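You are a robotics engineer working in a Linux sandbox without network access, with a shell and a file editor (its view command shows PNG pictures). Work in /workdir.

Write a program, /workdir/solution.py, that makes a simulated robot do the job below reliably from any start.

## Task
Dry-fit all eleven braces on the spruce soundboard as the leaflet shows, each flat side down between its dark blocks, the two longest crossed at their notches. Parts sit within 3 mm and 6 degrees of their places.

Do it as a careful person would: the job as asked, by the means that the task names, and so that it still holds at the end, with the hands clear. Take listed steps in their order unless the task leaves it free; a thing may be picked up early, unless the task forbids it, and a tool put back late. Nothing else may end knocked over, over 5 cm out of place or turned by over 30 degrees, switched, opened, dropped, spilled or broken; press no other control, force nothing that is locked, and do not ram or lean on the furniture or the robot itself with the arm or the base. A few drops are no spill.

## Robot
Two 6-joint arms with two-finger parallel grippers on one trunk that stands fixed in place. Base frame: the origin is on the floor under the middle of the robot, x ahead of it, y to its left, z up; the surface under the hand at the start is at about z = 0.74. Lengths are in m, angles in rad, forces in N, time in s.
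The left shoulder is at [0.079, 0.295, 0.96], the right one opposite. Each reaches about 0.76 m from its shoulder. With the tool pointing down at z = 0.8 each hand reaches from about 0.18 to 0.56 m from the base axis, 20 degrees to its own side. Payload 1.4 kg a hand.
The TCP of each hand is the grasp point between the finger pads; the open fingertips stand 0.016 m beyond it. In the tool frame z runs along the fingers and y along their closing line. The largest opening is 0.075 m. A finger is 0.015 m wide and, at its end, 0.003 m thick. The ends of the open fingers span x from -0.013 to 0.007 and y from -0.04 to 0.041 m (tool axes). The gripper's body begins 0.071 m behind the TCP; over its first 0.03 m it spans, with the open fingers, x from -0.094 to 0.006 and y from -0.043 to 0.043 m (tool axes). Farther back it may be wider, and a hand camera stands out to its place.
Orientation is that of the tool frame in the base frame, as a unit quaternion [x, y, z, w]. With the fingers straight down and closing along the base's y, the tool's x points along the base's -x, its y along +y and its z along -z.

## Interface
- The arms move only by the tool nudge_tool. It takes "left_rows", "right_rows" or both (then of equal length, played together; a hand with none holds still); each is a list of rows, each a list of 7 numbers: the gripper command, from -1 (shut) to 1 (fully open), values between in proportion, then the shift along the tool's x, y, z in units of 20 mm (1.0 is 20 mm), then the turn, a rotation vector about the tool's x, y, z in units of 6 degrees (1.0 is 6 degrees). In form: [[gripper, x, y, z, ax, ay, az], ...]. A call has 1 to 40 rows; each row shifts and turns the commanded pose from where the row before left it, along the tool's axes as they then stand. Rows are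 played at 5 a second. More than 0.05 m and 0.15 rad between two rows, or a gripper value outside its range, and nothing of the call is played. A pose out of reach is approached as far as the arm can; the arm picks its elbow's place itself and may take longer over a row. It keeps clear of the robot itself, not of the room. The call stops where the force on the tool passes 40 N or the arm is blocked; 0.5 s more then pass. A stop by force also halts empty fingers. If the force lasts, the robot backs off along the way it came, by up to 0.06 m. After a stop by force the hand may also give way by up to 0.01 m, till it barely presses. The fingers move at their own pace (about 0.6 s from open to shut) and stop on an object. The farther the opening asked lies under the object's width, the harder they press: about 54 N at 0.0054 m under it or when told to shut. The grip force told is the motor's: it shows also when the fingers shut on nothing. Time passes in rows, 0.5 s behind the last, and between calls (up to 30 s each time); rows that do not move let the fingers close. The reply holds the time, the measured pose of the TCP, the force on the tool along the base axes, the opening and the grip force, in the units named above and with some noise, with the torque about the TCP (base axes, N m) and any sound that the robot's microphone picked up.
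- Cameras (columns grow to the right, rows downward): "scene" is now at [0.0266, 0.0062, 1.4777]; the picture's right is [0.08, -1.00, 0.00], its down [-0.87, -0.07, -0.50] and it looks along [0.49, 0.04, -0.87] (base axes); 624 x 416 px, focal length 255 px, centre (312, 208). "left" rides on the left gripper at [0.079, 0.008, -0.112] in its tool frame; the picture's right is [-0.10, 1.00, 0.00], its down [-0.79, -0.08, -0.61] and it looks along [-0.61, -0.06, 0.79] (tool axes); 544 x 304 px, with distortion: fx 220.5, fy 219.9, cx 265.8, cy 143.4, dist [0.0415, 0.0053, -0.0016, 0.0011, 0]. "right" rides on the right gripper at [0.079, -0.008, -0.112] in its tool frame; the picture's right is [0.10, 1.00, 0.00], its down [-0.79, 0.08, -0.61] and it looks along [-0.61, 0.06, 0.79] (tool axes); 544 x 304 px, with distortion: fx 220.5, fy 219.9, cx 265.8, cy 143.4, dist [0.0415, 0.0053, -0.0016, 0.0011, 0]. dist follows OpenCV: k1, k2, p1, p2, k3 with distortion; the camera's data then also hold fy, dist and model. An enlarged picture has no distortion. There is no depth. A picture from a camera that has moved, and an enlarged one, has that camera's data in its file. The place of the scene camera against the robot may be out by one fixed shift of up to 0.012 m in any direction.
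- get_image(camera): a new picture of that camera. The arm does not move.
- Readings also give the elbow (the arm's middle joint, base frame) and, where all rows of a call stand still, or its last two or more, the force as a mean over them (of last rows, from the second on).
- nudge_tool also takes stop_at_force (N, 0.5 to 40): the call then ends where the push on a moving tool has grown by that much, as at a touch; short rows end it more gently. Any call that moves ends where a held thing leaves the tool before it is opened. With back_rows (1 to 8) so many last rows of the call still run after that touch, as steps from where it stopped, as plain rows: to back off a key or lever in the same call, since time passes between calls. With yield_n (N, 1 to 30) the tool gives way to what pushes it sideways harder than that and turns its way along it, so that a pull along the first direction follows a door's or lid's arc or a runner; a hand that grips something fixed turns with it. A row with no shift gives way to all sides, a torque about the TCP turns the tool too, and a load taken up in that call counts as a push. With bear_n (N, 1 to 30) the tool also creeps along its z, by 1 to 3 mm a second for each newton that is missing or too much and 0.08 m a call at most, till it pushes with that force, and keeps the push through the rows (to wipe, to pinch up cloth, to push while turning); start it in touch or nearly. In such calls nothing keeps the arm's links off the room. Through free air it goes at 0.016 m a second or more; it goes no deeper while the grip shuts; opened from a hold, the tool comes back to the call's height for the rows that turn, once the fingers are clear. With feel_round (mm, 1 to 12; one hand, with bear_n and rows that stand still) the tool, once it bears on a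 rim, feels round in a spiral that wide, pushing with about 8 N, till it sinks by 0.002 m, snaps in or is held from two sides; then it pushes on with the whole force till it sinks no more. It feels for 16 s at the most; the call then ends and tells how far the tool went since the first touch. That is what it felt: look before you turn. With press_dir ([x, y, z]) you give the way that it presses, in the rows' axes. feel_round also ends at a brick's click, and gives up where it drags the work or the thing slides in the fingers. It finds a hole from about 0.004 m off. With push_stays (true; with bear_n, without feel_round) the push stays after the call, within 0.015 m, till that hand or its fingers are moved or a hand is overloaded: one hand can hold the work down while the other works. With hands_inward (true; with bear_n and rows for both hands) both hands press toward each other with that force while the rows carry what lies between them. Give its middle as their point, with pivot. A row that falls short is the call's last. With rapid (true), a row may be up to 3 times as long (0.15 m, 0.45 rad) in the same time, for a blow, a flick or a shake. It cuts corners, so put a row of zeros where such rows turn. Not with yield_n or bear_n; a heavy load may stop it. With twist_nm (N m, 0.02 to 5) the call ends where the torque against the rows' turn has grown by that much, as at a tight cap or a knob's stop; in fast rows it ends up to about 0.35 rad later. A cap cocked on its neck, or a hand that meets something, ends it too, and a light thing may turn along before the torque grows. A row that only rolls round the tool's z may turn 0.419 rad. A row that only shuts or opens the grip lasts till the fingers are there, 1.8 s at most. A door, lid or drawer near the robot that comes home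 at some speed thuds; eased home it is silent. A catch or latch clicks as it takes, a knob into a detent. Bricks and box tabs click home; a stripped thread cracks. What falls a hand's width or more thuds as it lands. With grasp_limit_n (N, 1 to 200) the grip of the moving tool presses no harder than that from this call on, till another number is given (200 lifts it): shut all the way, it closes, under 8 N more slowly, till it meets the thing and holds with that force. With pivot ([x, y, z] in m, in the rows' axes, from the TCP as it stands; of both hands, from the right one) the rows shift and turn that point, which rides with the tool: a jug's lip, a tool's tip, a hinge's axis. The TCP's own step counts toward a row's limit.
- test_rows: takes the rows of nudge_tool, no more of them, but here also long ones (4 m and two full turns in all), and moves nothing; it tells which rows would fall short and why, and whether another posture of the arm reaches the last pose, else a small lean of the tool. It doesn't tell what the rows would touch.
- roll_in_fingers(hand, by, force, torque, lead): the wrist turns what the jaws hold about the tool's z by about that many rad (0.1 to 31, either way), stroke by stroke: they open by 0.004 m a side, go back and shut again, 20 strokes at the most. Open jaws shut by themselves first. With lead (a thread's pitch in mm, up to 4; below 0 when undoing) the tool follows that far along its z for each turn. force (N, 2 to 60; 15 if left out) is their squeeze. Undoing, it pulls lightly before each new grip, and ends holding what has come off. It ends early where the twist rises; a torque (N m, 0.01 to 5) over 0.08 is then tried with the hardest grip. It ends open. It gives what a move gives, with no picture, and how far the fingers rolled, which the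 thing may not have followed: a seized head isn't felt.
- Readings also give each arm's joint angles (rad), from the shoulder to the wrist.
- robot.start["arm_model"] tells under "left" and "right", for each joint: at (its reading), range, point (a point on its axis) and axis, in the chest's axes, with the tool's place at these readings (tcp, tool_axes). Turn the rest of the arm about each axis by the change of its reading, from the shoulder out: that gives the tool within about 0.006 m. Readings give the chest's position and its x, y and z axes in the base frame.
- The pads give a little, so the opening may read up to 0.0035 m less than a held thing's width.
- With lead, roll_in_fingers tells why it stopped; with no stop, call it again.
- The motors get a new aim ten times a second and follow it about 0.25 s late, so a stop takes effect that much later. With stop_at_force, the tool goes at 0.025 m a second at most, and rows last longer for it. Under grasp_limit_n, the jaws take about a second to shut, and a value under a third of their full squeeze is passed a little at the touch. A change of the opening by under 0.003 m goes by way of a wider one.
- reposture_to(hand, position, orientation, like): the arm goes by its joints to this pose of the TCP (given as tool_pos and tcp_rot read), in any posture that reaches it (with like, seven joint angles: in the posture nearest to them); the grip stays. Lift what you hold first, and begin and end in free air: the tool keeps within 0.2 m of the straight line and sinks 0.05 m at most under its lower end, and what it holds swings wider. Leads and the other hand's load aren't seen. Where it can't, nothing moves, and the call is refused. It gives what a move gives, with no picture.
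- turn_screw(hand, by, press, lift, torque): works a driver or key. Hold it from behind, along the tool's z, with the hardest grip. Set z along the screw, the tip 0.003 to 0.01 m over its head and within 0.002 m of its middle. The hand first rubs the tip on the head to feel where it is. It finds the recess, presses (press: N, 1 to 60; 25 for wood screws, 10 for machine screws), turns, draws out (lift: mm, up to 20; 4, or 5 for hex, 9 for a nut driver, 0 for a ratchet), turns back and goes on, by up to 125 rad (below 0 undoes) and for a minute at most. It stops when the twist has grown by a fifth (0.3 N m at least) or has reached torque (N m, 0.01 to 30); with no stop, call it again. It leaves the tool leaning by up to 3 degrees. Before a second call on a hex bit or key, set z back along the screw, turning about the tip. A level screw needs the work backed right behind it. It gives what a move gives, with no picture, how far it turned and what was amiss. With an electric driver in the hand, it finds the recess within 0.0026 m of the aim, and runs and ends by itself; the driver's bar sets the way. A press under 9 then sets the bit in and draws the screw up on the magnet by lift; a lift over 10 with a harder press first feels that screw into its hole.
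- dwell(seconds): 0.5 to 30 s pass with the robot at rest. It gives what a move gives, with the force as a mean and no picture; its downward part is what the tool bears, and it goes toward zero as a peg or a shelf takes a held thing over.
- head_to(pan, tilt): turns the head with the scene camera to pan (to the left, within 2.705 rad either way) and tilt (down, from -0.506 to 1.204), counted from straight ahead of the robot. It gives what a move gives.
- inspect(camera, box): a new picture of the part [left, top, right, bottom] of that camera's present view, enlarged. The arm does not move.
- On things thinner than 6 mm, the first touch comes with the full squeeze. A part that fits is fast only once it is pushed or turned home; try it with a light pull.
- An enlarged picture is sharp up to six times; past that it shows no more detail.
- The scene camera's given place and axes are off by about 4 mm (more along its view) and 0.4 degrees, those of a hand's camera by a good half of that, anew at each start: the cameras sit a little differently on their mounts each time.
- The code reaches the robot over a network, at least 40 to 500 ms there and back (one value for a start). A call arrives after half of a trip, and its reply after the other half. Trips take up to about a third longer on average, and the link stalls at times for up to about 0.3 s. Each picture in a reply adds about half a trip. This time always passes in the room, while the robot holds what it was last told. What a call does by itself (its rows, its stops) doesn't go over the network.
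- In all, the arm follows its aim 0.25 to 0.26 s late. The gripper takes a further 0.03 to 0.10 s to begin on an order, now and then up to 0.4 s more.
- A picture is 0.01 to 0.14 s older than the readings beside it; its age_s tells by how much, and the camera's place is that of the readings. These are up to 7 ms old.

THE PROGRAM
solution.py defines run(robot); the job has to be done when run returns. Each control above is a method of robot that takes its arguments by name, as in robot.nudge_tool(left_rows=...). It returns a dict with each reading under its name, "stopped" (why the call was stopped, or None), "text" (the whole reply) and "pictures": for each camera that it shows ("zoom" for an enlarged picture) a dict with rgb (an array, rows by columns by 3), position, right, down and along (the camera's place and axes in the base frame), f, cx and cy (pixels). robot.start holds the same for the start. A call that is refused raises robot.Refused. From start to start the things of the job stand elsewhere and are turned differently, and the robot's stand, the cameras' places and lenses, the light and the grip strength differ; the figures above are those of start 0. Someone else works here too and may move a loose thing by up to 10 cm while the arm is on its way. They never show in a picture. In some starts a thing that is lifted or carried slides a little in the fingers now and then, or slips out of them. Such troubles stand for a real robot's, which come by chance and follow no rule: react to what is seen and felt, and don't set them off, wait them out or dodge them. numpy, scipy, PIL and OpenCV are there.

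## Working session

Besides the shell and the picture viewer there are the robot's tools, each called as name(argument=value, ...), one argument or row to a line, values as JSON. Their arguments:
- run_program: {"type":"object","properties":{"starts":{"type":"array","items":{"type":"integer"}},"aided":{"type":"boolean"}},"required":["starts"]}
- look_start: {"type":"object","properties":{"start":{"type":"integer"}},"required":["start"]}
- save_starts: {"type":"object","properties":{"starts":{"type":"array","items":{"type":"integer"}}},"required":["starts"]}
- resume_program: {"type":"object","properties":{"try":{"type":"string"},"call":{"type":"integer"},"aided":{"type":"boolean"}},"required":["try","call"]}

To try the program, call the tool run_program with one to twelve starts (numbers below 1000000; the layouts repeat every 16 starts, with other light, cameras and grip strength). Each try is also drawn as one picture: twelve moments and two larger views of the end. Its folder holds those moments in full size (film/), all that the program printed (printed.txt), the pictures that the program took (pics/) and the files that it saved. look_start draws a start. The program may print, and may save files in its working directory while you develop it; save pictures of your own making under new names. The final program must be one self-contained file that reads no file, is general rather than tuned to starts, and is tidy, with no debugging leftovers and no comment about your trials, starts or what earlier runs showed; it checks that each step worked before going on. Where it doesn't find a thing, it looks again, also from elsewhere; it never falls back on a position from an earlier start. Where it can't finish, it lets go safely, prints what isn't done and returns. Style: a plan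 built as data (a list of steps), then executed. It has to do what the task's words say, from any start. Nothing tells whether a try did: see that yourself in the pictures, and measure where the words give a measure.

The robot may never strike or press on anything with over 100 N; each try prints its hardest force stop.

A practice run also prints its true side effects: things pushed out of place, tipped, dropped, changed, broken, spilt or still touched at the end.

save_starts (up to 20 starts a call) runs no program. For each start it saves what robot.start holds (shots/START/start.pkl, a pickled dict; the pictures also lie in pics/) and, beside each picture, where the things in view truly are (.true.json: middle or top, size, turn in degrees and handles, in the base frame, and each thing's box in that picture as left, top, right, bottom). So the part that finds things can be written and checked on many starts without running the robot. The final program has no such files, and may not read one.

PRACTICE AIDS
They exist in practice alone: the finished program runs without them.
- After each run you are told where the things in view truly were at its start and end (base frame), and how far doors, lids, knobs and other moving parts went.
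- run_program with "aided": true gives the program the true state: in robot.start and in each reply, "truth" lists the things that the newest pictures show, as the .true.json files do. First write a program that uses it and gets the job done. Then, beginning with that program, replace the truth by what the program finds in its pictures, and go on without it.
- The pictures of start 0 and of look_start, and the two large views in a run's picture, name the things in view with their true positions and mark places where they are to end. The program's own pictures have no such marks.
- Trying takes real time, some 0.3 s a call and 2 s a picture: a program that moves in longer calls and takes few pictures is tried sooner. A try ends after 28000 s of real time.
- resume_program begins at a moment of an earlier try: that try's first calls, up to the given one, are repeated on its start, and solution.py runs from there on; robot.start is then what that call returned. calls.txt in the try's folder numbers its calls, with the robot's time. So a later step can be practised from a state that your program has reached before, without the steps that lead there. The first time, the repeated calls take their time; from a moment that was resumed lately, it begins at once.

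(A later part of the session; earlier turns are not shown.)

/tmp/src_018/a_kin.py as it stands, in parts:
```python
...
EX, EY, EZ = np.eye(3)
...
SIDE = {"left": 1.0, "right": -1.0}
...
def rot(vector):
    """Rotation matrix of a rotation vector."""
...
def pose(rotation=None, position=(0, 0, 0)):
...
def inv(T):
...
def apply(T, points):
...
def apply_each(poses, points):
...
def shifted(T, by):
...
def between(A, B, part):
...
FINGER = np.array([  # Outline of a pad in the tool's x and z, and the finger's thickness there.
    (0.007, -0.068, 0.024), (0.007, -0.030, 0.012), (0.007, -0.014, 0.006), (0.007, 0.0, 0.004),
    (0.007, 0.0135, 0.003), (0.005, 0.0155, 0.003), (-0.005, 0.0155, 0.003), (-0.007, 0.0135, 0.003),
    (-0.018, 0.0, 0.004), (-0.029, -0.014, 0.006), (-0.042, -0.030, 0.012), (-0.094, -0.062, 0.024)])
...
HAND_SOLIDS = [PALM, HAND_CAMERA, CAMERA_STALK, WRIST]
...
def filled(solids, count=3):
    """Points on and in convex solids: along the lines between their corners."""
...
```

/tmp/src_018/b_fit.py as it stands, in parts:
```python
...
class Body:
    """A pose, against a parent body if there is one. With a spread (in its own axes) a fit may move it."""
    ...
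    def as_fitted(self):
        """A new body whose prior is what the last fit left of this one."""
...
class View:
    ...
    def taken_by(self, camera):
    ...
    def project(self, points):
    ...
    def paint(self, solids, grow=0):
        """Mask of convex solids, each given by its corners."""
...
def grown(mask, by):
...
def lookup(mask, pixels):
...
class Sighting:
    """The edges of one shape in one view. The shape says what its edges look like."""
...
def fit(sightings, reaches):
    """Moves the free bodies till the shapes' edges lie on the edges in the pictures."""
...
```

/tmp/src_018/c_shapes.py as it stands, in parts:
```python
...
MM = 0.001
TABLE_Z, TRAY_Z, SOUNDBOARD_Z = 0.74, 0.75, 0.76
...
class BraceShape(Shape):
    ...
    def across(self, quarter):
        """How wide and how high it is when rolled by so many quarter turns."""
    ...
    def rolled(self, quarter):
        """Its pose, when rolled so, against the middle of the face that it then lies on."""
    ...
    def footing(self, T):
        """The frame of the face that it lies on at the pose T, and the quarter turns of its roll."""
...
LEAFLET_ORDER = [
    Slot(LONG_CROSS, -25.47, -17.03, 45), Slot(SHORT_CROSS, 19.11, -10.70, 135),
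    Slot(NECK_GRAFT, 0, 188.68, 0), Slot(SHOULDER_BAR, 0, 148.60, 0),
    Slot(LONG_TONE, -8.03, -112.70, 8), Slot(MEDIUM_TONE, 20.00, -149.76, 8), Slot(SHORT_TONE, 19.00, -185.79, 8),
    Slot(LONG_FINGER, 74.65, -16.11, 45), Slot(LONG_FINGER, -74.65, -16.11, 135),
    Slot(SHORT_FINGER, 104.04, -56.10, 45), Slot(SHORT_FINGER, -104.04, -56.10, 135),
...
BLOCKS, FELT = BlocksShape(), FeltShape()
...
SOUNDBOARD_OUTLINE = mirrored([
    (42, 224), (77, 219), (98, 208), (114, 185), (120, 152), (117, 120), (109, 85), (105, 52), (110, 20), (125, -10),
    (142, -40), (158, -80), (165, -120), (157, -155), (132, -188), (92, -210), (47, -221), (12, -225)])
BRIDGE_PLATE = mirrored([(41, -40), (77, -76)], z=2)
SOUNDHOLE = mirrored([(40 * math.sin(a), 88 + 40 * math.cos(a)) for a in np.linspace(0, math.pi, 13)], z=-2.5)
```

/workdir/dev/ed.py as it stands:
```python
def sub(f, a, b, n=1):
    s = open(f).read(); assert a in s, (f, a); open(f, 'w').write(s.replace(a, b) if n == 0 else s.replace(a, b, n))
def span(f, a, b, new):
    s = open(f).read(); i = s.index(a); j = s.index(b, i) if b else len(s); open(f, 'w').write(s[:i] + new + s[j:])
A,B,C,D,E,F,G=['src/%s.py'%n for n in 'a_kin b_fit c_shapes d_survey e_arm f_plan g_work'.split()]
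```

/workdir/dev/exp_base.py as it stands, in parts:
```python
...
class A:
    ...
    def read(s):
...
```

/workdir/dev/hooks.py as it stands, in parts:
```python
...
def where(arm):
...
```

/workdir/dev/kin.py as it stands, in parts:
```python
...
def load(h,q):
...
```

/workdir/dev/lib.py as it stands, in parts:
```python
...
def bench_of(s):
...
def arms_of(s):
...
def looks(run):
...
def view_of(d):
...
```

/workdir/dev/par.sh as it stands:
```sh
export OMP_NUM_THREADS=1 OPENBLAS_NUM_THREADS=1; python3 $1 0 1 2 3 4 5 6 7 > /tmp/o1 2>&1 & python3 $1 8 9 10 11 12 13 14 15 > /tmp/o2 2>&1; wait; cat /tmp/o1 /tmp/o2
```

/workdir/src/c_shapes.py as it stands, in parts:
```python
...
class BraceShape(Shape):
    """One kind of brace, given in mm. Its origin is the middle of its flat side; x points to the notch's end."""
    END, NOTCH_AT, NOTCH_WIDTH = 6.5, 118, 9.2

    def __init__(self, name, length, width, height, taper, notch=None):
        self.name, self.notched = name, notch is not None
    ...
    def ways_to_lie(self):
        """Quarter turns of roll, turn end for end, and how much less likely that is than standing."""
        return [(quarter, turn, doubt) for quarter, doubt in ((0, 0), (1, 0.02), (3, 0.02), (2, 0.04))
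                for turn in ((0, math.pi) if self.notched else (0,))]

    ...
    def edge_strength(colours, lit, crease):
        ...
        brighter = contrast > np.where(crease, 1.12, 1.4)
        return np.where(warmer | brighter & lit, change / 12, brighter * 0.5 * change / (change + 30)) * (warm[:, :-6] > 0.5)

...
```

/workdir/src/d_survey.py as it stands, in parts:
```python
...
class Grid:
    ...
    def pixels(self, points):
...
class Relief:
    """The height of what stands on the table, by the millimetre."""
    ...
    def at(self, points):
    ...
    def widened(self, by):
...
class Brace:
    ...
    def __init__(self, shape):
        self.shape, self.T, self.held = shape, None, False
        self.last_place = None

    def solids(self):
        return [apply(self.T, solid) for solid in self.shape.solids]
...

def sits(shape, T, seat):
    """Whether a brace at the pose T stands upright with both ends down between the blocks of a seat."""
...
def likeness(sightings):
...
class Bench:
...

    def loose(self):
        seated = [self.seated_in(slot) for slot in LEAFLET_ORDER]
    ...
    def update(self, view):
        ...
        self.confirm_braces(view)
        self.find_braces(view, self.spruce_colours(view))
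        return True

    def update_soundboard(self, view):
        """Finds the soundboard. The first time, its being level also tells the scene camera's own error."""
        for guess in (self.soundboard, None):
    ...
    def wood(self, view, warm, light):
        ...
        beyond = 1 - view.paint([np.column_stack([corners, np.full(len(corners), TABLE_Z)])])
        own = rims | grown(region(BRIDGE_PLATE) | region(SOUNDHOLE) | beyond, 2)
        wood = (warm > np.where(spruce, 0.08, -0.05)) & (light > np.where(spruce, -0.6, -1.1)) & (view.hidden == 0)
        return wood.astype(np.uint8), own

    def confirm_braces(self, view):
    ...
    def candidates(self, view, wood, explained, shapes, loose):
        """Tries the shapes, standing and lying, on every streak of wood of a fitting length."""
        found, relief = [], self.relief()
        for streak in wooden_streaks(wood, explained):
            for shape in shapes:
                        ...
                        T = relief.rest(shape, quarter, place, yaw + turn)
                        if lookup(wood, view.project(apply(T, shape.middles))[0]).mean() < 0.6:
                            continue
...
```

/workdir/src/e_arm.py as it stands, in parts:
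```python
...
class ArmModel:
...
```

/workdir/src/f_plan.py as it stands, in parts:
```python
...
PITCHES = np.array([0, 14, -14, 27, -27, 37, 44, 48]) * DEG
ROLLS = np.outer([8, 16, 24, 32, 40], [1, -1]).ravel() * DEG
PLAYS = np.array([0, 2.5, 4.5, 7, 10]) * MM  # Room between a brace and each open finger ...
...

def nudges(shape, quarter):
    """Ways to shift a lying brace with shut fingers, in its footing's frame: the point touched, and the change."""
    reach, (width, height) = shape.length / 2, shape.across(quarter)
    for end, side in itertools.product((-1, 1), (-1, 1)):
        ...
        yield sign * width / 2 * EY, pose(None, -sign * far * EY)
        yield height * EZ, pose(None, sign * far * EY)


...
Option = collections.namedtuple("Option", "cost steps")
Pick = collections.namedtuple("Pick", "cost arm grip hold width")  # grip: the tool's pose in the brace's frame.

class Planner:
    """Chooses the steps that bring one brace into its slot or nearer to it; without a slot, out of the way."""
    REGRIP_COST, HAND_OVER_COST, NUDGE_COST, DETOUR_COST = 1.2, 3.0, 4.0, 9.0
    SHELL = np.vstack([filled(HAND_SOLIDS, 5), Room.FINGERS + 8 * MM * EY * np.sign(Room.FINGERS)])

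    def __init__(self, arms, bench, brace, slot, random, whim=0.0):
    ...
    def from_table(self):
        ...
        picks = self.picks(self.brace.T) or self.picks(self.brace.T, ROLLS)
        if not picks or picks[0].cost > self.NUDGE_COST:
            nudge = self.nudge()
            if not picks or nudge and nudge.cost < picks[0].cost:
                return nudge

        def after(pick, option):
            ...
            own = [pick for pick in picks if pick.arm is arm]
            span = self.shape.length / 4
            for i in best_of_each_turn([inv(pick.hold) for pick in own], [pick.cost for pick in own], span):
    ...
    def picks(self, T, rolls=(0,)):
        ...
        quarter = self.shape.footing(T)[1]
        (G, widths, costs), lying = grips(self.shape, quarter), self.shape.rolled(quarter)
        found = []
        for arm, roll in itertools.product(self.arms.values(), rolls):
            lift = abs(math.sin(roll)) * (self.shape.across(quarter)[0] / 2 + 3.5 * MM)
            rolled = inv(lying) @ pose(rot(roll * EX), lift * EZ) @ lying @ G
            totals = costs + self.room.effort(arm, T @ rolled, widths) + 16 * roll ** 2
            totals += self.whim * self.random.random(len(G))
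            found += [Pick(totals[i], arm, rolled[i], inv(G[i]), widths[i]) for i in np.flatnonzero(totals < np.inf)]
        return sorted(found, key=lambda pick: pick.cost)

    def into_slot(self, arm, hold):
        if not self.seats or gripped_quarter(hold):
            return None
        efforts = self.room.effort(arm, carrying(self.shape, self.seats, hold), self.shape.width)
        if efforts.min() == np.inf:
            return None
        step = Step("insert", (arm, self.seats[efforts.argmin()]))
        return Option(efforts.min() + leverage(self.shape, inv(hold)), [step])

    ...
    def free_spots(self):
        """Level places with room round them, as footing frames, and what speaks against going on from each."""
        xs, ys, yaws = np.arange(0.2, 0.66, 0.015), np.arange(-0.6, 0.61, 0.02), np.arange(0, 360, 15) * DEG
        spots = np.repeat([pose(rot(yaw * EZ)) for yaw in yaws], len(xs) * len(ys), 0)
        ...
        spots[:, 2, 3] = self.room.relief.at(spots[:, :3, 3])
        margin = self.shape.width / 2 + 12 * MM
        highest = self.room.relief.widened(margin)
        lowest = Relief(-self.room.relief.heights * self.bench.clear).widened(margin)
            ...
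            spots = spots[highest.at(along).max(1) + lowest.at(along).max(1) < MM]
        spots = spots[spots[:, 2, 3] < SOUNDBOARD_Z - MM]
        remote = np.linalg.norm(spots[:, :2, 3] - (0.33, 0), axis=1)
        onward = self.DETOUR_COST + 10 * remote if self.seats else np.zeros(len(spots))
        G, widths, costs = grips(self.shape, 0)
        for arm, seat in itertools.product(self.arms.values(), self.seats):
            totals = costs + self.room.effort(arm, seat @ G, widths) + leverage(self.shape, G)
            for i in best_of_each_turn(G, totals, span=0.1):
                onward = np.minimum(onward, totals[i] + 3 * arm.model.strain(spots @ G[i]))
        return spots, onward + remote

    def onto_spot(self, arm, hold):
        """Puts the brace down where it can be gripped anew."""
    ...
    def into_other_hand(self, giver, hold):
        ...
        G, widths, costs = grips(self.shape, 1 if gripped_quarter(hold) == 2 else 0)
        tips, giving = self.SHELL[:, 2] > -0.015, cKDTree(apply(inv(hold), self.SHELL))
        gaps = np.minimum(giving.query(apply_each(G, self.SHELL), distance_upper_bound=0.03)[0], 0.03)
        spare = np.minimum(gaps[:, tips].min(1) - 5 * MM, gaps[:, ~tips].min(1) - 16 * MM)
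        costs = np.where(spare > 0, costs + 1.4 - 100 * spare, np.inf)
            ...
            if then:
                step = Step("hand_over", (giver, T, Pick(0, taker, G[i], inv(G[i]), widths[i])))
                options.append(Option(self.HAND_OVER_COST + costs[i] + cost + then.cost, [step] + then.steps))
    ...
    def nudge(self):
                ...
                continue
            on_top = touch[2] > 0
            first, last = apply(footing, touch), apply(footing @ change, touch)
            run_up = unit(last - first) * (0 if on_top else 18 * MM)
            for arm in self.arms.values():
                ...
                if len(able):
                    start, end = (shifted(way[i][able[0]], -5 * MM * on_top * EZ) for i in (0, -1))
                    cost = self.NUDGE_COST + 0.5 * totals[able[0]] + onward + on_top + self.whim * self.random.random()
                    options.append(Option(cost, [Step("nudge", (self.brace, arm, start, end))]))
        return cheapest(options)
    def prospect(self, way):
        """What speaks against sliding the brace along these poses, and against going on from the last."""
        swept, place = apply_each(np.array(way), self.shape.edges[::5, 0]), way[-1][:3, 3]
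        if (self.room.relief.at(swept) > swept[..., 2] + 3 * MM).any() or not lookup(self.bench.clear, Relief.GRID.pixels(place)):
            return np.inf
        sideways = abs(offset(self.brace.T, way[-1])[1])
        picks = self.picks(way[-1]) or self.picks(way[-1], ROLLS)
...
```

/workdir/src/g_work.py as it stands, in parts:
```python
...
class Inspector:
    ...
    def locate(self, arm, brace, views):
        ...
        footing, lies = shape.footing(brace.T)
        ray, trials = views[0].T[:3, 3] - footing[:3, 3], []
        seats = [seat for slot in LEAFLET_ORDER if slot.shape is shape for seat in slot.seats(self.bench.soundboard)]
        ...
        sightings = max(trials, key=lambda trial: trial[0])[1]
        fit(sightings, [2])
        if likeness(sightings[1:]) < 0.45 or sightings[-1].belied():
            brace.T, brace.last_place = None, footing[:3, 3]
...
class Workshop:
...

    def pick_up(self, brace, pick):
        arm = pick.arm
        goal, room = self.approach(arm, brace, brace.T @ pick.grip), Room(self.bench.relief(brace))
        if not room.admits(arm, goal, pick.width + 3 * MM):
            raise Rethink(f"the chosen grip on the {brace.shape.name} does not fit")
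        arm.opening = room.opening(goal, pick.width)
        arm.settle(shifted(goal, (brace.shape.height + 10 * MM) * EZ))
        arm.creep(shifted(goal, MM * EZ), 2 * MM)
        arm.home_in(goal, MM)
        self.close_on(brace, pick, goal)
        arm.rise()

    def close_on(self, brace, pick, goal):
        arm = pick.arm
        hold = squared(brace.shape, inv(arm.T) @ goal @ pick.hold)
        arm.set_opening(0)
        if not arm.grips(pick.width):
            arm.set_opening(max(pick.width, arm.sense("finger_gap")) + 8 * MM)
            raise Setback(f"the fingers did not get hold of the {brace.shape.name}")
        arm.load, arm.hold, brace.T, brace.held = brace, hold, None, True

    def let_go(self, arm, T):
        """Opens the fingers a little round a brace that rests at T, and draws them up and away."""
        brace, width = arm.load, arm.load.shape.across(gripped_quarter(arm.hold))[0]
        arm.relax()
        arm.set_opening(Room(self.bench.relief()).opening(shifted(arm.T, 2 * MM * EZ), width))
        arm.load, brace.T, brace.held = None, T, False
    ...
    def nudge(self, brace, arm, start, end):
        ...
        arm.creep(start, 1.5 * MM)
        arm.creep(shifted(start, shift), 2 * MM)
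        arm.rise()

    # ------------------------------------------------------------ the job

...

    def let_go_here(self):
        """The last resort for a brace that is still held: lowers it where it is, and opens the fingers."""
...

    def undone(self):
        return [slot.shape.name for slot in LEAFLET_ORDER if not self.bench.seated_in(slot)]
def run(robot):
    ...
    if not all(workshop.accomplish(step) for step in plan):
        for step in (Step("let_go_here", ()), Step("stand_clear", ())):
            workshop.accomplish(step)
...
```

```bash
cd /workdir && python3 - <<'E'
exec(open('dev/ed.py').read())
span(G,"        ray, trials = views[0].T","        fit(sightings, [2])\n        if likeness(sightings[1:])",'''        ray = views[0].T[:3, 3] - footing[:3, 3]

        def trial(body, reaches, credit):
            sightings = [Sighting(view.taken_by(view.camera.as_fitted()), shape, body, relief) for view in views]
            fit(sightings, reaches)
            return likeness(sightings) + credit, sightings

        trials = [trial(seated_body(shape, seat), [3, 2, 2], 0.12) for seat in self.bench.seats_near(brace)]
        for rise, quarter in itertools.product((0, 8 * MM), (lies + np.arange(4)) % 4):
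            body = resting_body(shape, shifted(footing, ray * rise / ray[2]) @ shape.rolled(quarter), 5 * MM, 3 * MM)
            trials.append(trial(body, [8, 5, 3, 2, 2], -shape.DOUBTS[quarter]))
        sightings = max(trials, key=lambda outcome: outcome[0])[1]
''')
sub(C,"    END, NOTCH_AT, NOTCH_WIDTH = 6.5, 118, 9.2\n","    END, NOTCH_AT, NOTCH_WIDTH = 6.5, 118, 9.2\n    DOUBTS = {0: 0, 1: 0.02, 3: 0.02, 2: 0.04}  # For each quarter turn of roll: how much less likely than standing.\n")
sub(C,"for quarter, doubt in ((0, 0), (1, 0.02), (3, 0.02), (2, 0.04))","for quarter, doubt in self.DOUBTS.items()")
sub(D,'''def sits(shape''','''def seated_body(shape, seat):
    """A body for a brace between its blocks, with the little play that it has there."""
    return Body(seat, [0.6 * MM, 0.25 * MM, 0.1 * MM, 0.02, 0.001, 0.5 * MM / shape.length])


def sits(shape''')
sub(D,'''    def loose(self):''','''    def seats_near(self, brace):
        seats = [seat for slot in LEAFLET_ORDER if slot.shape is brace.shape for seat in slot.seats(self.soundboard)]
        return [seat for seat in seats
                if np.abs(apply(seat, brace.shape.ends) - apply(brace.T, brace.shape.ends)).max() < 20 * MM]

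    def loose(self):''')
# rolled grips
sub(F,"ROLLS = np.outer([8, 16, 24, 32, 40], [1, -1])","ROLLS = np.outer([8, 16, 24, 32, 39, 45, 49, 52, 55], [1, -1])")
sub(F,'''Pick = collections.namedtuple("Pick", "cost arm grip hold width")  # grip: the tool's pose in the brace's frame.''','''Pick = collections.namedtuple("Pick", "cost arm ready span grip width hold")
Pick.__doc__ = """The tool's poses in the brace's frame, open round a span and shut on a width, and the hold it gets."""''')
span(F,"        (G, widths, costs), lying = grips(self.shape, quarter), self.shape.rolled(quarter)\n        found","    def into_slot",'''        (G, widths, costs), lying = grips(self.shape, quarter), self.shape.rolled(quarter)
        (width, height), found = self.shape.across(quarter), []
        for arm, roll in itertools.product(self.arms.values(), rolls):
            sin, cos, above = abs(math.sin(roll)), math.cos(roll), height - TIP_HEIGHT
            if above * cos < width * sin:
                continue
            tip = pose(None, (0, -np.sign(roll) * width / 2, TIP_HEIGHT))
            shut = tip @ pose(rot(roll * EX)) @ inv(tip)
            wider = width * (cos - 1) + above * sin
            ready = shifted(shut @ pose(None, np.sign(roll) * wider / 2 * EY), 4.5 * MM * sin * EZ)
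            ready, shut = (inv(lying) @ change @ lying @ G for change in (ready, shut))
            totals = costs + self.room.effort(arm, T @ ready, widths + wider) + 16 * roll ** 2
            totals += self.whim * self.random.random(len(G))
            found += [Pick(totals[i], arm, ready[i], widths[i] + wider, shut[i], widths[i], inv(G[i]))
                      for i in np.flatnonzero(totals < np.inf)]
        return sorted(found, key=lambda pick: pick.cost)

''')
sub(F,"Pick(0, taker, G[i], inv(G[i]), widths[i])","Pick(0, taker, G[i], widths[i], G[i], widths[i], inv(G[i]))")
span(G,"    def pick_up(self","    def let_go(self",'''    def pick_up(self, brace, pick):
        arm = pick.arm
        ready, room = self.approach(arm, brace, brace.T @ pick.ready), Room(self.bench.relief(brace))
        brace.attempts += 1
        if not room.admits(arm, ready, pick.span + 3 * MM):
            raise Rethink(f"the chosen grip on the {brace.shape.name} does not fit")
        arm.opening = room.opening(ready, pick.span)
        arm.settle(shifted(ready, (brace.shape.height + 10 * MM) * EZ))
        arm.creep(shifted(ready, MM * EZ), 2 * MM)
        arm.home_in(ready, MM)
        if pick.span > pick.width + 2 * MM:
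            arm.creep(brace.T @ pick.grip, MM, -0.5 * self.BEARING * EZ)
        self.close_on(brace, pick, brace.T @ pick.grip)
        arm.rise()
        brace.attempts = 0

    def close_on(self, brace, pick, goal):
        arm = pick.arm
        arm.set_opening(0)
        if not arm.grips(pick.width):
            arm.set_opening(max(pick.span, arm.sense("finger_gap")) + 8 * MM)
            raise Setback(f"the fingers did not get hold of the {brace.shape.name}")
        arm.load, arm.hold = brace, squared(brace.shape, inv(arm.T) @ goal @ pick.hold)
        brace.T, brace.held = None, True

''')
sub(D,"        self.last_place = None\n","        self.last_place = None\n        self.attempts = 0  # To grip it where it now lies.\n")
sub(G,"""        arm.creep(shifted(start, shift), 2 * MM)
        arm.rise()
""","""        arm.creep(shifted(start, shift), 2 * MM)
        arm.rise()
        brace.attempts = 0
""")
sub(F,'''        if not picks or picks[0].cost > self.NUDGE_COST:
            nudge = self.nudge()
            if not picks or nudge and nudge.cost < picks[0].cost:
                return nudge
''','''        doubt = picks[0].cost + 2 * self.brace.attempts if picks else np.inf
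        if doubt > self.NUDGE_COST:
            nudge = self.nudge()
            if not picks or nudge and nudge.cost < doubt:
                return nudge
''')
sub(F,"        yield height * EZ, pose(None, sign * far * EY)\n","")
sub(F,"    reach, (width, height) = shape.length / 2, shape.across(quarter)","    reach, width = shape.length / 2, shape.across(quarter)[0]")
sub(F,"            on_top = touch[2] > 0\n","")
sub(F,"* (0 if on_top else 18 * MM)","* 18 * MM")
sub(F,"                    start, end = (shifted(way[i][able[0]], -5 * MM * on_top * EZ) for i in (0, -1))\n","")
sub(F,"onward + on_top + self.whim","onward + self.whim")
sub(F,"(self.brace, arm, start, end))]))","(self.brace, arm, way[0][able[0]], way[-1][able[0]]))]))")
# hand-over clearance
sub(F,"    SHELL = np.vstack([filled(HAND_SOLIDS, 5), Room.FINGERS + 8 * MM * EY * np.sign(Room.FINGERS)])\n","")
sub(F,'''def nudges(shape''','''def swept_by_hand(count):
    """Points over the hand and over what its fingers sweep as they open: round the pads, and count times across them."""
    rims = [np.vstack([np.linspace(a, b, 5) for a, b in zip(half, half[1:])]) for half in (FINGER[:6], FINGER[:5:-1])]
    return np.vstack([filled(HAND_SOLIDS, 5)] + [(x, part * (0.018 + thick), z) for part in np.linspace(-1, 1, count + 3)
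                                                 for x, z, thick in np.linspace(*rims, count).reshape(-1, 3)])


def nudges(shape''')
sub(F,'''        tips, giving = self.SHELL[:, 2] > -0.015, cKDTree(apply(inv(hold), self.SHELL))
        gaps = np.minimum(giving.query(apply_each(G, self.SHELL), distance_upper_bound=0.03)[0], 0.03)
''','''        gaps = np.minimum(self.GIVING.query(apply_each(hold @ G, self.TAKING), distance_upper_bound=0.03)[0], 0.03)
        tips = self.TAKING[:, 2] > -0.035
''')
sub(F,"= 1.2, 3.0, 4.0, 9.0\n","= 1.2, 3.0, 4.0, 9.0\n    GIVING, TAKING = cKDTree(swept_by_hand(10)), swept_by_hand(2)\n")
sub(F,"span = self.shape.length / 4","span = self.shape.length / 5")
# free spots
span(F,"        margin = self.shape.width / 2 + 12 * MM\n","        remote = np.linalg.norm(spots",'''        spots = spots[spots[:, 2, 3] < SOUNDBOARD_Z - MM]
        lowest = Relief(-self.room.relief.heights * self.bench.clear).widened(self.shape.width / 2 + 10 * MM)
        along = np.linspace(*self.shape.ends, int(self.shape.length / (8 * MM)) + 2)

        def has_room(margin):
            highest = self.room.relief.widened(self.shape.width / 2 + margin)
            return highest.at(apply_each(spots, along)).max(1) < spots[:, 2, 3] + MM

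        spots = spots[lowest.at(apply_each(spots, np.linspace(*self.shape.ends, 5) * 0.7)).max(1) < MM - spots[:, 2, 3]]
        spots = spots[has_room(4 * MM)]
''')
sub(F,"        return spots, onward + remote\n","        return spots, onward + remote + 3 * ~has_room(12 * MM)\n")
sub(F,"np.arange(0.2, 0.66, 0.015), np.arange(-0.6, 0.61, 0.02)","np.arange(0.2, 0.66, 0.015), np.arange(-0.66, 0.67, 0.015)")
span(G,"    def let_go_here(self","    def undone",'''    def let_go_anywhere(self):
        """The last resort for a brace that is still held: lowers it on whatever lies over the table's middle."""
        for arm in self.arms.values():
            if arm.load is not None:
                place = self.bench.soundboard[:3, 3] + self.random.uniform(0, (-0.12, 0.25 * SIDE[arm.hand], 0))
                level = pose(rot(self.random.uniform(0, 2 * math.pi) * EZ), place)
                self.travel(arm, arm.lifted(level @ arm.load.shape.rolled(gripped_quarter(arm.hold)) @ inv(arm.hold)))
                points = apply(arm.T, arm.bulk())
                arm.creep(shifted(arm.T, (self.bench.relief().at(points) - points[:, 2]).max() * EZ), 2 * MM)
                self.let_go(arm, arm.T @ arm.hold)

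''')
sub(G,'''                place = self.bench.soundboard[:3, 3] + self.random.uniform(0, (-0.12, 0.25 * SIDE[arm.hand], 0))
                level = pose(rot(self.random.uniform(0, 2 * math.pi) * EZ), place)
                self.travel(arm, arm.lifted(level @ arm.load.shape.rolled(gripped_quarter(arm.hold)) @ inv(arm.hold)))
''','''                shape, middle = arm.load.shape, self.bench.soundboard[:3, 3]
                spots = [pose(rot(yaw * EZ), middle + (x, y, 0)) @ shape.rolled(gripped_quarter(arm.hold))
                         for x, y, yaw in self.random.uniform((-0.1, -0.3, -math.pi), (0, 0.3, math.pi), (300, 3))]
                poses = carrying(shape, spots, arm.hold)
                self.travel(arm, arm.lifted(poses[arm.model.strain(poses).argmin()]))
''')
sub(G,'"let_go_here"','"let_go_anywhere"')
E
cat dev/t9.py | head -50; time sh dev/par.sh dev/t9.py
```

```text
exec(open('dev/lib.py').read())
def d(p): 
    G=inv(p.hold);return '%s%+.0f/%.0f%s'%(p.arm.hand[0].upper(),apply(G,PAD_POINT)[0]*1e3,math.asin(-G[0,2]*np.sign(G[0,0]))/DEG+1e-6,'' if np.allclose(G,p.grip) else ' roll%.0f'%(np.linalg.norm(offset(G,p.grip)[3:])/DEG))
for s in map(int,sys.argv[1:]):
    b=bench_of(s);arms=arms_of(s);out=[];t0=time.time();rng=np.random.default_rng(0)
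    for k,(slot,br) in enumerate(zip(LEAFLET_ORDER,b.braces)):
        o='%d:'%k
        for n in range(4):
            opt=Planner(arms,b,br,slot,rng).from_table()
            if not opt: o+='NONE';break
            for st in opt.steps:
                if st.action=='pick_up': o+=d(st.details[1])
                if st.action=='hand_over': o+='=HO(%.2f,%.2f)='%tuple(st.details[1][:2,3])+d(st.details[2])
                if st.action=='put_down': br.T=st.details[1];o+='>'
                if st.action=='nudge':
                    ft,q=br.shape.footing(br.T);sh=(st.details[3]-st.details[2])[:3,3];t,c=min(nudges(br.shape,q),key=lambda n:np.linalg.norm(apply(ft@n[1],n[0])-apply(st.details[3],FINGERTIP)));br.T=ft@c@br.shape.rolled(q);o+='NUDGE%s tilt%.0f>'%(t*1e3,math.acos(-st.details[2][2,2])/DEG)
            if opt.cost>3: o+='(%.1f)'%opt.cost
            if st.action=='insert': break
        br.T=slot.seats(b.soundboard)[0];out.append(o)
    print(s,'%.0fs'%(time.time()-t0),' '.join(out))
0 3s 0:L+0/0 1:R+9/14 2:R-3/0>L+3/0 3:L+0/0 4:R+0/0 5:R-12/27 6:L-0/44 7:L+0/0 8:L+0/0 9:R+7/14 10:L+0/0
1 11s 0:L+0/0 1:R+0/27>L+9/0 2:R-3/0>L+3/0 3:L+0/0 4:R+0/0 5:R+0/0 6:L+13/0=HO(0.40,-0.06)=R-19/0(5.0) 7:L-0/-14 8:L+0/0 9:R+0/27 10:L+0/0
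2 5s 0:L+0/0 1:R+9/0 2:R-7/37 3:L-78/14>(5.3)L+0/0 4:R+0/0 5:R+0/27 6:L+0/14>R+0/0 7:L+0/0>R-0/14 8:L+0/14 9:R+0/27 10:L+0/14
3 30s 0:L-0/14>(4.8)R+0/27 1:R+0/27>(5.8)L+9/27 2:R-3/14>L+3/14 3:L-0/44 4:R+0/27 5:R-12/27 6:L+0/0>R+0/27 7:L+0/14>R+6/44 8:L+0/14 9:R-4/48 10:L+7/14
4 5s 0:L+0/0 1:R+9/0 2:R-3/0>L+3/0 3:L+0/0 4:R+0/0 5:R-12/27 6:L+0/0>R+0/0 7:L+0/0>R+0/27 8:L+0/0 9:L+4/-14>R+0/27 10:R+0/0
5 5s 0:L+0/0 1:R+0/0>L+9/27 2:R+3/14>L+3/0 3:L+0/0 4:R-10/48 5:R-16/14 6:L+0/14 roll52>(15.4)R-0/14 7:L-0/44 8:L+3/14 9:R+7/44 10:L-7/27
6 6s 0:L+0/0 1:L+42/48 2:R-3/0>L+3/0 3:L+0/14 4:R+0/14 5:R+0/14 6:L+0/37 roll8 7:L+0/0 8:L+0/0 9:R+0/0>R+4/37 10:L+0/0
7 18s 0:L+0/0 1:L+76/48(4.4) 2:R+3/0>L-3/0 3:L+0/14 4:R+0/14 5:R+0/14 6:L-16/48 roll16(3.5) 7:L+0/0>R-0/37 8:L+9/14=HO(0.50,0.06)=R-16/37(6.2) 9:R+0/0>R+0/37 10:L+0/0
8 7s 0:L+0/0 1:R+9/37 2:R-3/0>L+3/0 3:L-6/0 4:L-66/-14 roll16=HO(0.45,-0.02)=R-0/14(8.3) 5:R+0/27 6:L+0/27>R-0/14 7:L+0/0>R-0/37 8:L-3/14 9:R-4/27 10:L+4/27
9 4s 0:L+0/0 1:R+9/0 2:R+0/27 3:L+0/0 4:R+0/14 5:R+0/14 6:L+0/0>R+0/0 7:L+0/0>R-0/14 8:L+0/0 9:R+0/14 10:L+0/0
10 15s 0:L+0/0 1:R+0/-14>(4.9)L+9/14 2:R-3/14>L+3/0 3:L+0/0 4:R+0/0 5:R-4/0 6:L+0/48 roll8 7:L+0/-27 8:L+0/0 9:R+0/14>R-4/27 10:L+0/0
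11 9s 0:L+0/0>(4.4)R+0/0 1:R+42/0 2:R-3/37 3:L+0/14 4:R+0/27 roll24(3.8) 5:R-8/37 6:L+0/0>R+3/0 7:L+0/0>R+0/27 8:L+0/27 9:R+0/27 10:L+0/27
12 25s 0:L+0/0>(4.4)R+0/14 1:R+9/14 2:R+20/0>L+3/0 3:L-61/14=HO(0.42,0.03)=R+6/37(6.6) 4:R-5/14 5:R+16/-14=HO(0.41,0.01)=L-20/0>(6.1)R+0/14 6:L+0/0>R+0/0 7:L+0/0>R+0/27 8:L+0/14 9:L+0/0>R+0/27 10:R+0/0
13 5s 0:L+0/0 1:R+9/14 2:R-3/0>L+3/0 3:L+0/0 4:R+0/14 5:R+0/0 6:L+13/27>R+0/0 7:L+0/0>R+0/27 8:L+0/0 9:L+0/14>R+0/27 10:R+0/0
14 3s 0:L+0/0 1:L+42/44 2:R-3/0>L+3/0 3:L+0/0 4:R+0/14 5:R+0/14 6:L+0/37 7:L-0/-14 8:L+0/0 9:R-4/14>R+0/37 10:L+0/0
15 22s 0:L+0/0 1:R+9/0 2:R-3/0>L+3/0 3:L+0/0 4:R+5/14 5:R-16/-14=HO(0.41,0.02)=L+20/37(4.5) 6:L+0/0>R+0/0 7:L+6/-14 8:L+0/0 9:R+4/14 10:L+0/0
real	1m31.203s
user	2m51.305s
sys	0m1.041s
```

```bash
cd /workdir && python3 - <<'E'
exec(open('dev/ed.py').read())
sub(F,'''            if above * cos < width * sin:
                continue
''','''            bite = above * cos - width * sin  # How far the upper finger gets past the brace's edge.
            if bite < 1.1 * MM:
                continue
''')
sub(F,"            totals += self.whim * self.random.random(len(G))\n            found","            totals += max(4 - bite / MM, 0) + self.whim * self.random.random(len(G))\n            found")
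E
cat > dev/t22.py <<'E'
exec(open('dev/lib.py').read())
run,c=sys.argv[1].split(':');l=min((l for l in looks(run) if l['tag']=='survey'),key=lambda l:abs(l['call']-int(c)))
v,_=view_of(l['views'][0]);b=Bench();b.soundboard=l['board']
for r,T in zip(b.braces,l['braces']): r.T=T
oc=Bench.candidates
def cand(s,view,wood,expl,shapes,loose):
    f=oc(s,view,wood,expl,shapes,loose);print([(x[1].shape.name,round(x[0],2)) for x in sorted(f,key=lambda x:-x[0])[:5]])
    im=view.rgb.astype('u1')[...,::-1].copy();im[(wood>0)&(expl==0)]=(0,0,255);im[(wood>0)&(expl>0)]=(255,0,0)
    px=view.project(apply(b.soundboard,SOUNDBOARD_OUTLINE))[0].astype(int);lo,hi=px.min(0),px.max(0)
    cv2.imwrite('dev/a.png',np.hstack([x[lo[1]:hi[1],lo[0]:hi[0]] for x in(im,view.rgb.astype('u1')[...,::-1])]));return f
Bench.candidates=cand
b.update(v);print([r.shape.name for r in b.missing()])
E
python3 dev/t22.py 018_11:372; sed -n '/^def tones/,/^class Bench/p' src/d_survey.py; python3 dev/t9.py 8
```

```text
[]
[('long cross brace', np.float64(0.36)), ('long cross brace', np.float64(0.35)), ('long cross brace', np.float64(0.34)), ('long cross brace', np.float64(0.32)), ('long cross brace', np.float64(0.32))]
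[('long cross brace', np.float64(0.36)), ('long cross brace', np.float64(0.35)), ('long cross brace', np.float64(0.34)), ('long cross brace', np.float64(0.32)), ('long cross brace', np.float64(0.32))]
['long cross brace', 'short cross brace']
def tones(view, spruce):
    """How light and how warm each pixel is against samples of the spruce's colour, and whether it is greenish."""
    red, green, blue = np.moveaxis(np.log(blurred(view.rgb, 1.2) + 6) - np.log(np.median(spruce, 0) + 6), -1, 0)
    return red, red - blue, blurred(green - (red + blue) / 2, 1.5) > -0.065


def wooden_streaks(wood, explained):
    """The straight runs of unexplained wood in a mask, as pairs of end pixels."""
    depth = cv2.distanceTransform(wood & (1 - explained), cv2.DIST_L2, 5) + 0.01 * explained
    depth[[0, -1]] = depth[:, [0, -1]] = 0
    ridge = (depth > 2.5) & (depth > cv2.dilate(depth, np.ones((5, 5))) - 0.7)
    seeds = np.random.default_rng(0).permutation(np.argwhere(ridge)[:, ::-1].astype(float))
    angles = np.arange(0, 360, 0.75) * DEG
    ways = np.column_stack([np.cos(angles), np.sin(angles)])
    streaks, half = [], len(ways) // 2

    def runs(starts, directions):
        values = lookup(depth, starts[:, None] + directions[:, None] * np.arange(0, 600, 2)[:, None])
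        return values * np.cumprod(values > 0, 1) * (np.cumsum(values < 0.5, 1) < 20)

    while len(seeds):
        middle = seeds[:1]
        for _ in range(2):
            way = ways[runs(middle, ways).sum(1).reshape(2, half).sum(0).argmax()]
            across = way[::-1] * [1, -1]
            lanes = middle + np.arange(-4, 5, 2)[:, None] * across
            ends = np.array([middle[0] + w * (2 * np.nonzero(runs(lanes, w[None]) > 1.5)[1].max() + 2)
                             for w in (way, -way)])
            middle = seeds[[np.linalg.norm(seeds - ends.mean(0), axis=1).argmin()]]
        length, apart = np.linalg.norm(ends[0] - ends[1]), seeds - ends.mean(0)
        used = (np.abs(apart @ way) < length / 2 + 3) & (np.abs(apart @ across) < 6)
        seeds = seeds[~used & (np.linalg.norm(seeds - seeds[0], axis=1) > 8)]
        if length > 30:
            streaks.append(ends)
    return streaks


class Bench:
8 4s 0:L+0/0 1:R+9/37 2:R-3/0>L+3/0 3:L-6/0 4:NONE 5:R+0/27 6:L+0/27>R-0/14 7:L+0/0>R-0/37 8:L-3/14 9:R-4/27 10:L+4/27
```

View /workdir/dev/a.png

```text
The path /workdir/dev/a.png does not exist. Please provide a valid path.
```

```bash
cd /workdir && cat > dev/t23.py <<'E'
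exec(open('dev/lib.py').read())
b=bench_of(8);arms=arms_of(8);rng=np.random.default_rng(0)
for k in range(4): b.braces[k].T=LEAFLET_ORDER[k].seats(b.soundboard)[0]
br=b.braces[4];P=Planner(arms,b,br,LEAFLET_ORDER[4],rng);ft,q=br.shape.footing(br.T);print(br.T,q)
for t,c in nudges(br.shape,q):
    way=[ft@between(np.eye(4),c,p)@br.shape.rolled(q) for p in np.linspace(.15,1,7)]
    sw=apply_each(np.array(way),br.shape.edges[::5,0])
    print(t*1e3,c[:2,3]*1e3,P.prospect(way),(P.room.relief.at(sw)>sw[...,2]+3*MM).sum(1),lookup(b.clear,Relief.GRID.pixels(way[-1][:3,3])))
h=b.relief().heights;im=np.clip((h-.735)*7000,0,255).astype('u1')+0*b.clear;im=np.dstack([im,im,im*b.clear]);p=Relief.GRID.pixels(br.T[:3,3]).astype(int)
cv2.imwrite('/tmp/b.png',cv2.resize(im[p[1]-160:p[1]+200,p[0]-120:p[0]+120][::-1,::-1],None,fx=2,fy=2,interpolation=0))
E
python3 dev/t23.py; python3 dev/t22.py 018_11:372 >/dev/null; python3 -c "
import cv2,numpy as np
a=cv2.imread('dev/a.png');b=cv2.imread('/tmp/b.png');a=cv2.resize(a,None,fx=.7,fy=.7,interpolation=3);H=max(len(a),len(b));p=lambda x:np.pad(x,((0,H-len(x)),(0,0),(0,0)));cv2.imwrite('dev/a.png',np.hstack([p(a),p(b)]))"
```

```text
[[ 1.    0.01  0.03  0.41]
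 [-0.03 -0.    1.   -0.26]
 [ 0.01 -1.   -0.    0.74]
 [ 0.    0.    0.    1.  ]] 3
[-78.   -7.5   0. ] [  8.95  24.59] inf [  3   7  10  12  13  13  40] 1
[-78.    7.5   0. ] [  8.95 -24.59] inf [ 15  26  35  43  50  53  54] 1
[78.  -7.5  0. ] [-8.95 24.59] inf [  4   4  23  32  42  50  56] 1
[ 78.    7.5   0. ] [ -8.95 -24.59] inf [ 16  28  35  39  42  46  46] 1
[-85.  -0.  -0.] [ 25.   0.] inf [ 0  0  0  0  0  0  0] 0
[-0.  -7.5 -0. ] [  0.  25.] inf [ 0  0  0  0  0  0  7] 1
[-85.  -0.  -0.] [ 60.   0.] inf [ 0  0  0  0  0  0  0] 0
[-0.  -7.5 -0. ] [  0.  60.] inf [  0   0   9  38  57  69  77] 1
[ 85.   0.   0.] [-25.  -0.] inf [ 0  0  0  0  0  0  0] 0
[ 0.   7.5  0. ] [ -0. -25.] inf [ 21  22  27  40  72  71  71] 1
[ 85.   0.   0.] [-60.  -0.] inf [ 0  0  0  0  0  0  0] 0
[ 0.   7.5  0. ] [ -0. -60.] inf [ 24  70  71  70  70  70  70] 1
```

View /workdir/dev/a.png

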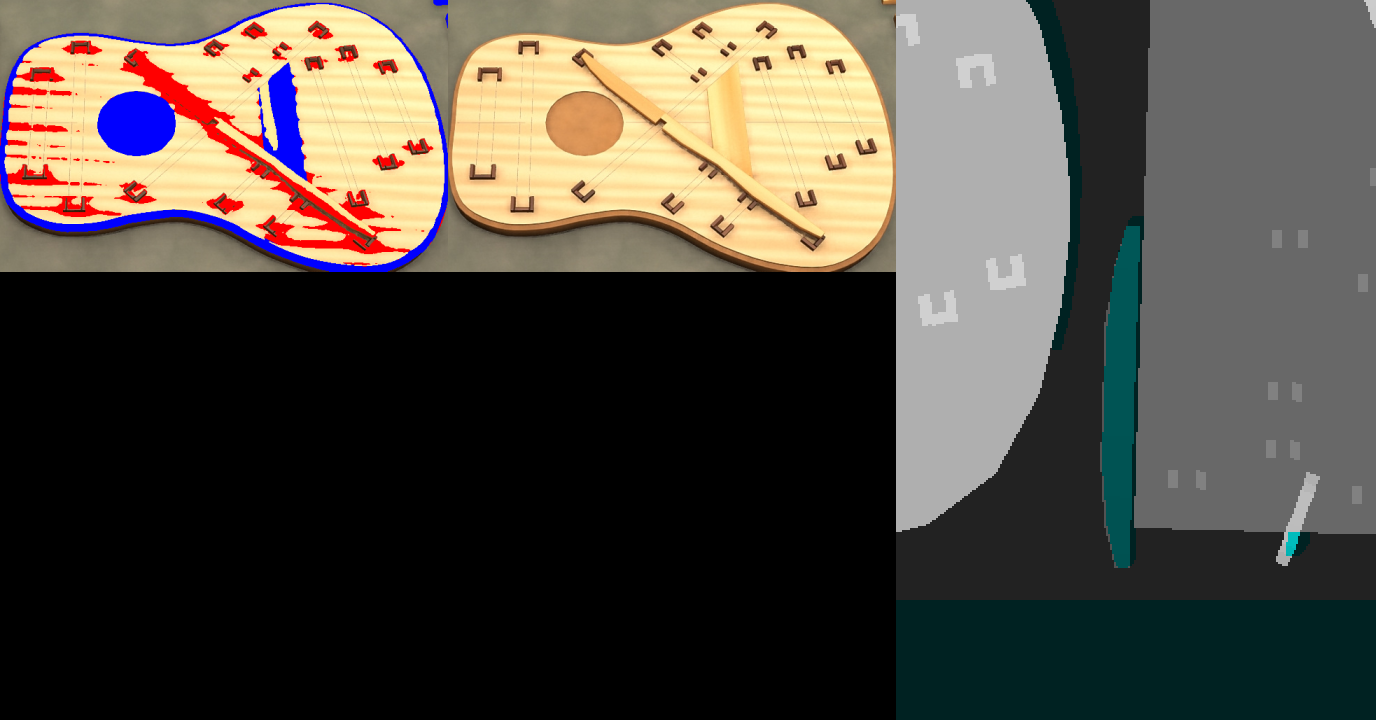

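```bash
cd /workdir && python3 - <<'E'
exec(open('dev/ed.py').read())
sub(D,'''        own = rims | grown(region(BRIDGE_PLATE) | region(SOUNDHOLE) | beyond, 2)
        wood = (warm > np.where(spruce, 0.08, -0.05)) & (light > np.where(spruce, -0.6, -1.1)) & (view.hidden == 0)
''','''        own = rims | grown(region(BRIDGE_PLATE) | region(SOUNDHOLE) | beyond, 2)
        own |= view.paint([apply(self.soundboard, solid) for solid in BLOCKS.solids], 2)
        wood = (warm > np.where(spruce, 0.08, -0.05)) & (light > -1.1) & (view.hidden == 0)
''')
sub(D,"        found, relief = [], self.relief()\n","        found, relief, near_wood = [], self.relief(), grown(wood, 5 * loose)\n")
sub(D,"if lookup(wood, view.project","if lookup(near_wood, view.project")
sub(C,"(warm[:, :-6] > 0.5)","(warm[:, :-6] > 0.4)")
sub(D,'''        self.find_braces(view, self.spruce_colours(view))
        return True
''','''        self.find_braces(view, self.spruce_colours(view))
        under_braces = grown((self.relief().heights > self.ground.heights).astype(np.uint8), 15)
        self.clear |= under_braces & cv2.morphologyEx(self.clear, cv2.MORPH_CLOSE, np.ones((41, 41)))
        return True
''')
span(F,"        swept, place = apply_each(np.array(way)","        sideways = abs(",'''        swept, place = apply_each(np.array(way), self.shape.middles), way[-1][:3, 3]
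        near = self.room.relief.widened(self.shape.across(self.shape.footing(self.brace.T)[1])[0] / 2 - 2.5 * MM)
        if (near.at(swept) > swept[..., 2]).any() or lookup(self.bench.clear, Relief.GRID.pixels(swept[-1])).mean() < 0.7:
            return np.inf
''')
E
cat dev/t3.py; python3 dev/t22.py 018_0:1192; python3 dev/t22.py 018_11:372; ls runs
```

```text
exec(open('dev/lib.py').read())
def sc(r):
    S=Sighting(v,r.shape,resting_body(r.shape,r.T),b.relief(r));fit([S],[2]);return likeness([S])
for s in map(int,sys.argv[1:]):
    T=truth(s);m=sv(s)['mosaic'];v=View(m,Body(np.eye(4),[.004,.004,.008,.007,.007,.007],Body(camT(m))));t0=time.time()
    b=Bench();b.update(v);B=b.soundboard
    C=pose(None,[round((B[0,3]-.005)/.05)*.05+.005,round(B[1,3]/.05)*.05,.76])@inv(B)
    print(s,'%.1fs'%(time.time()-t0),[round(1e3*min(np.linalg.norm((C@t)[:2,3]-u['centre'][:2]) for u in T if 'brace board' in u['name']),1).item() for t in b.trays],np.array([sc(r) for r in b.braces if r.T is not None]))
    for r in b.braces:
        if r.T is None: print('   MISSING',r.shape.name);continue
        p=apply(C@r.T,r.shape.middle);t=min((t for t in T if t['name']==r.shape.name),key=lambda t:np.linalg.norm(p-t['centre']));e=(p-t['centre'])*1e3;tilt=math.acos(min(1,r.T[2,2]))/DEG
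        if np.abs(e).max()>2 or abs(tilt-t['tilt'])>3: print('   ',r.shape.name,e,'tilt %.0f/%d score %.2f'%(tilt,t['tilt'],sc(r)),t['size'])
        if r.shape.notched and abs(yaw_of(r.T))<1.5: print('    reversed',r.shape.name)
[]
[('short cross brace', np.float64(0.48)), ('short cross brace', np.float64(0.47)), ('short cross brace', np.float64(0.45)), ('short cross brace', np.float64(0.44)), ('short cross brace', np.float64(0.42))]
[('short cross brace', np.float64(0.48)), ('short cross brace', np.float64(0.47)), ('short cross brace', np.float64(0.45)), ('short cross brace', np.float64(0.44)), ('short cross brace', np.float64(0.42))]
['short cross brace']
[('long cross brace', np.float64(0.28)), ('short cross brace', np.float64(0.27)), ('short cross brace', np.float64(0.26)), ('short cross brace', np.float64(0.21)), ('long cross brace', np.float64(0.21))]
[('long cross brace', np.float64(0.6)), ('long cross brace', np.float64(0.4)), ('long cross brace', np.float64(0.4)), ('short cross brace', np.float64(0.37)), ('short cross brace', np.float64(0.36))]
[('long cross brace', np.float64(0.6)), ('long cross brace', np.float64(0.4)), ('long cross brace', np.float64(0.4)), ('short cross brace', np.float64(0.37)), ('short cross brace', np.float64(0.36))]
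['short cross brace']
010_start0
010_start3
010_start9
011_start0
011_start9
012_start0
012_start12
012_start17
012_start3
012_start5
012_start7
013_start0
013_start3
013_start5
013_start7
014_start7
015_start0
015_start7
016_start0
017_start3
017_start4
018_start0
018_start1
018_start10
018_start11
018_start12
018_start15
018_start2
018_start3
018_start5
018_start6
018_start7
018_start8
```

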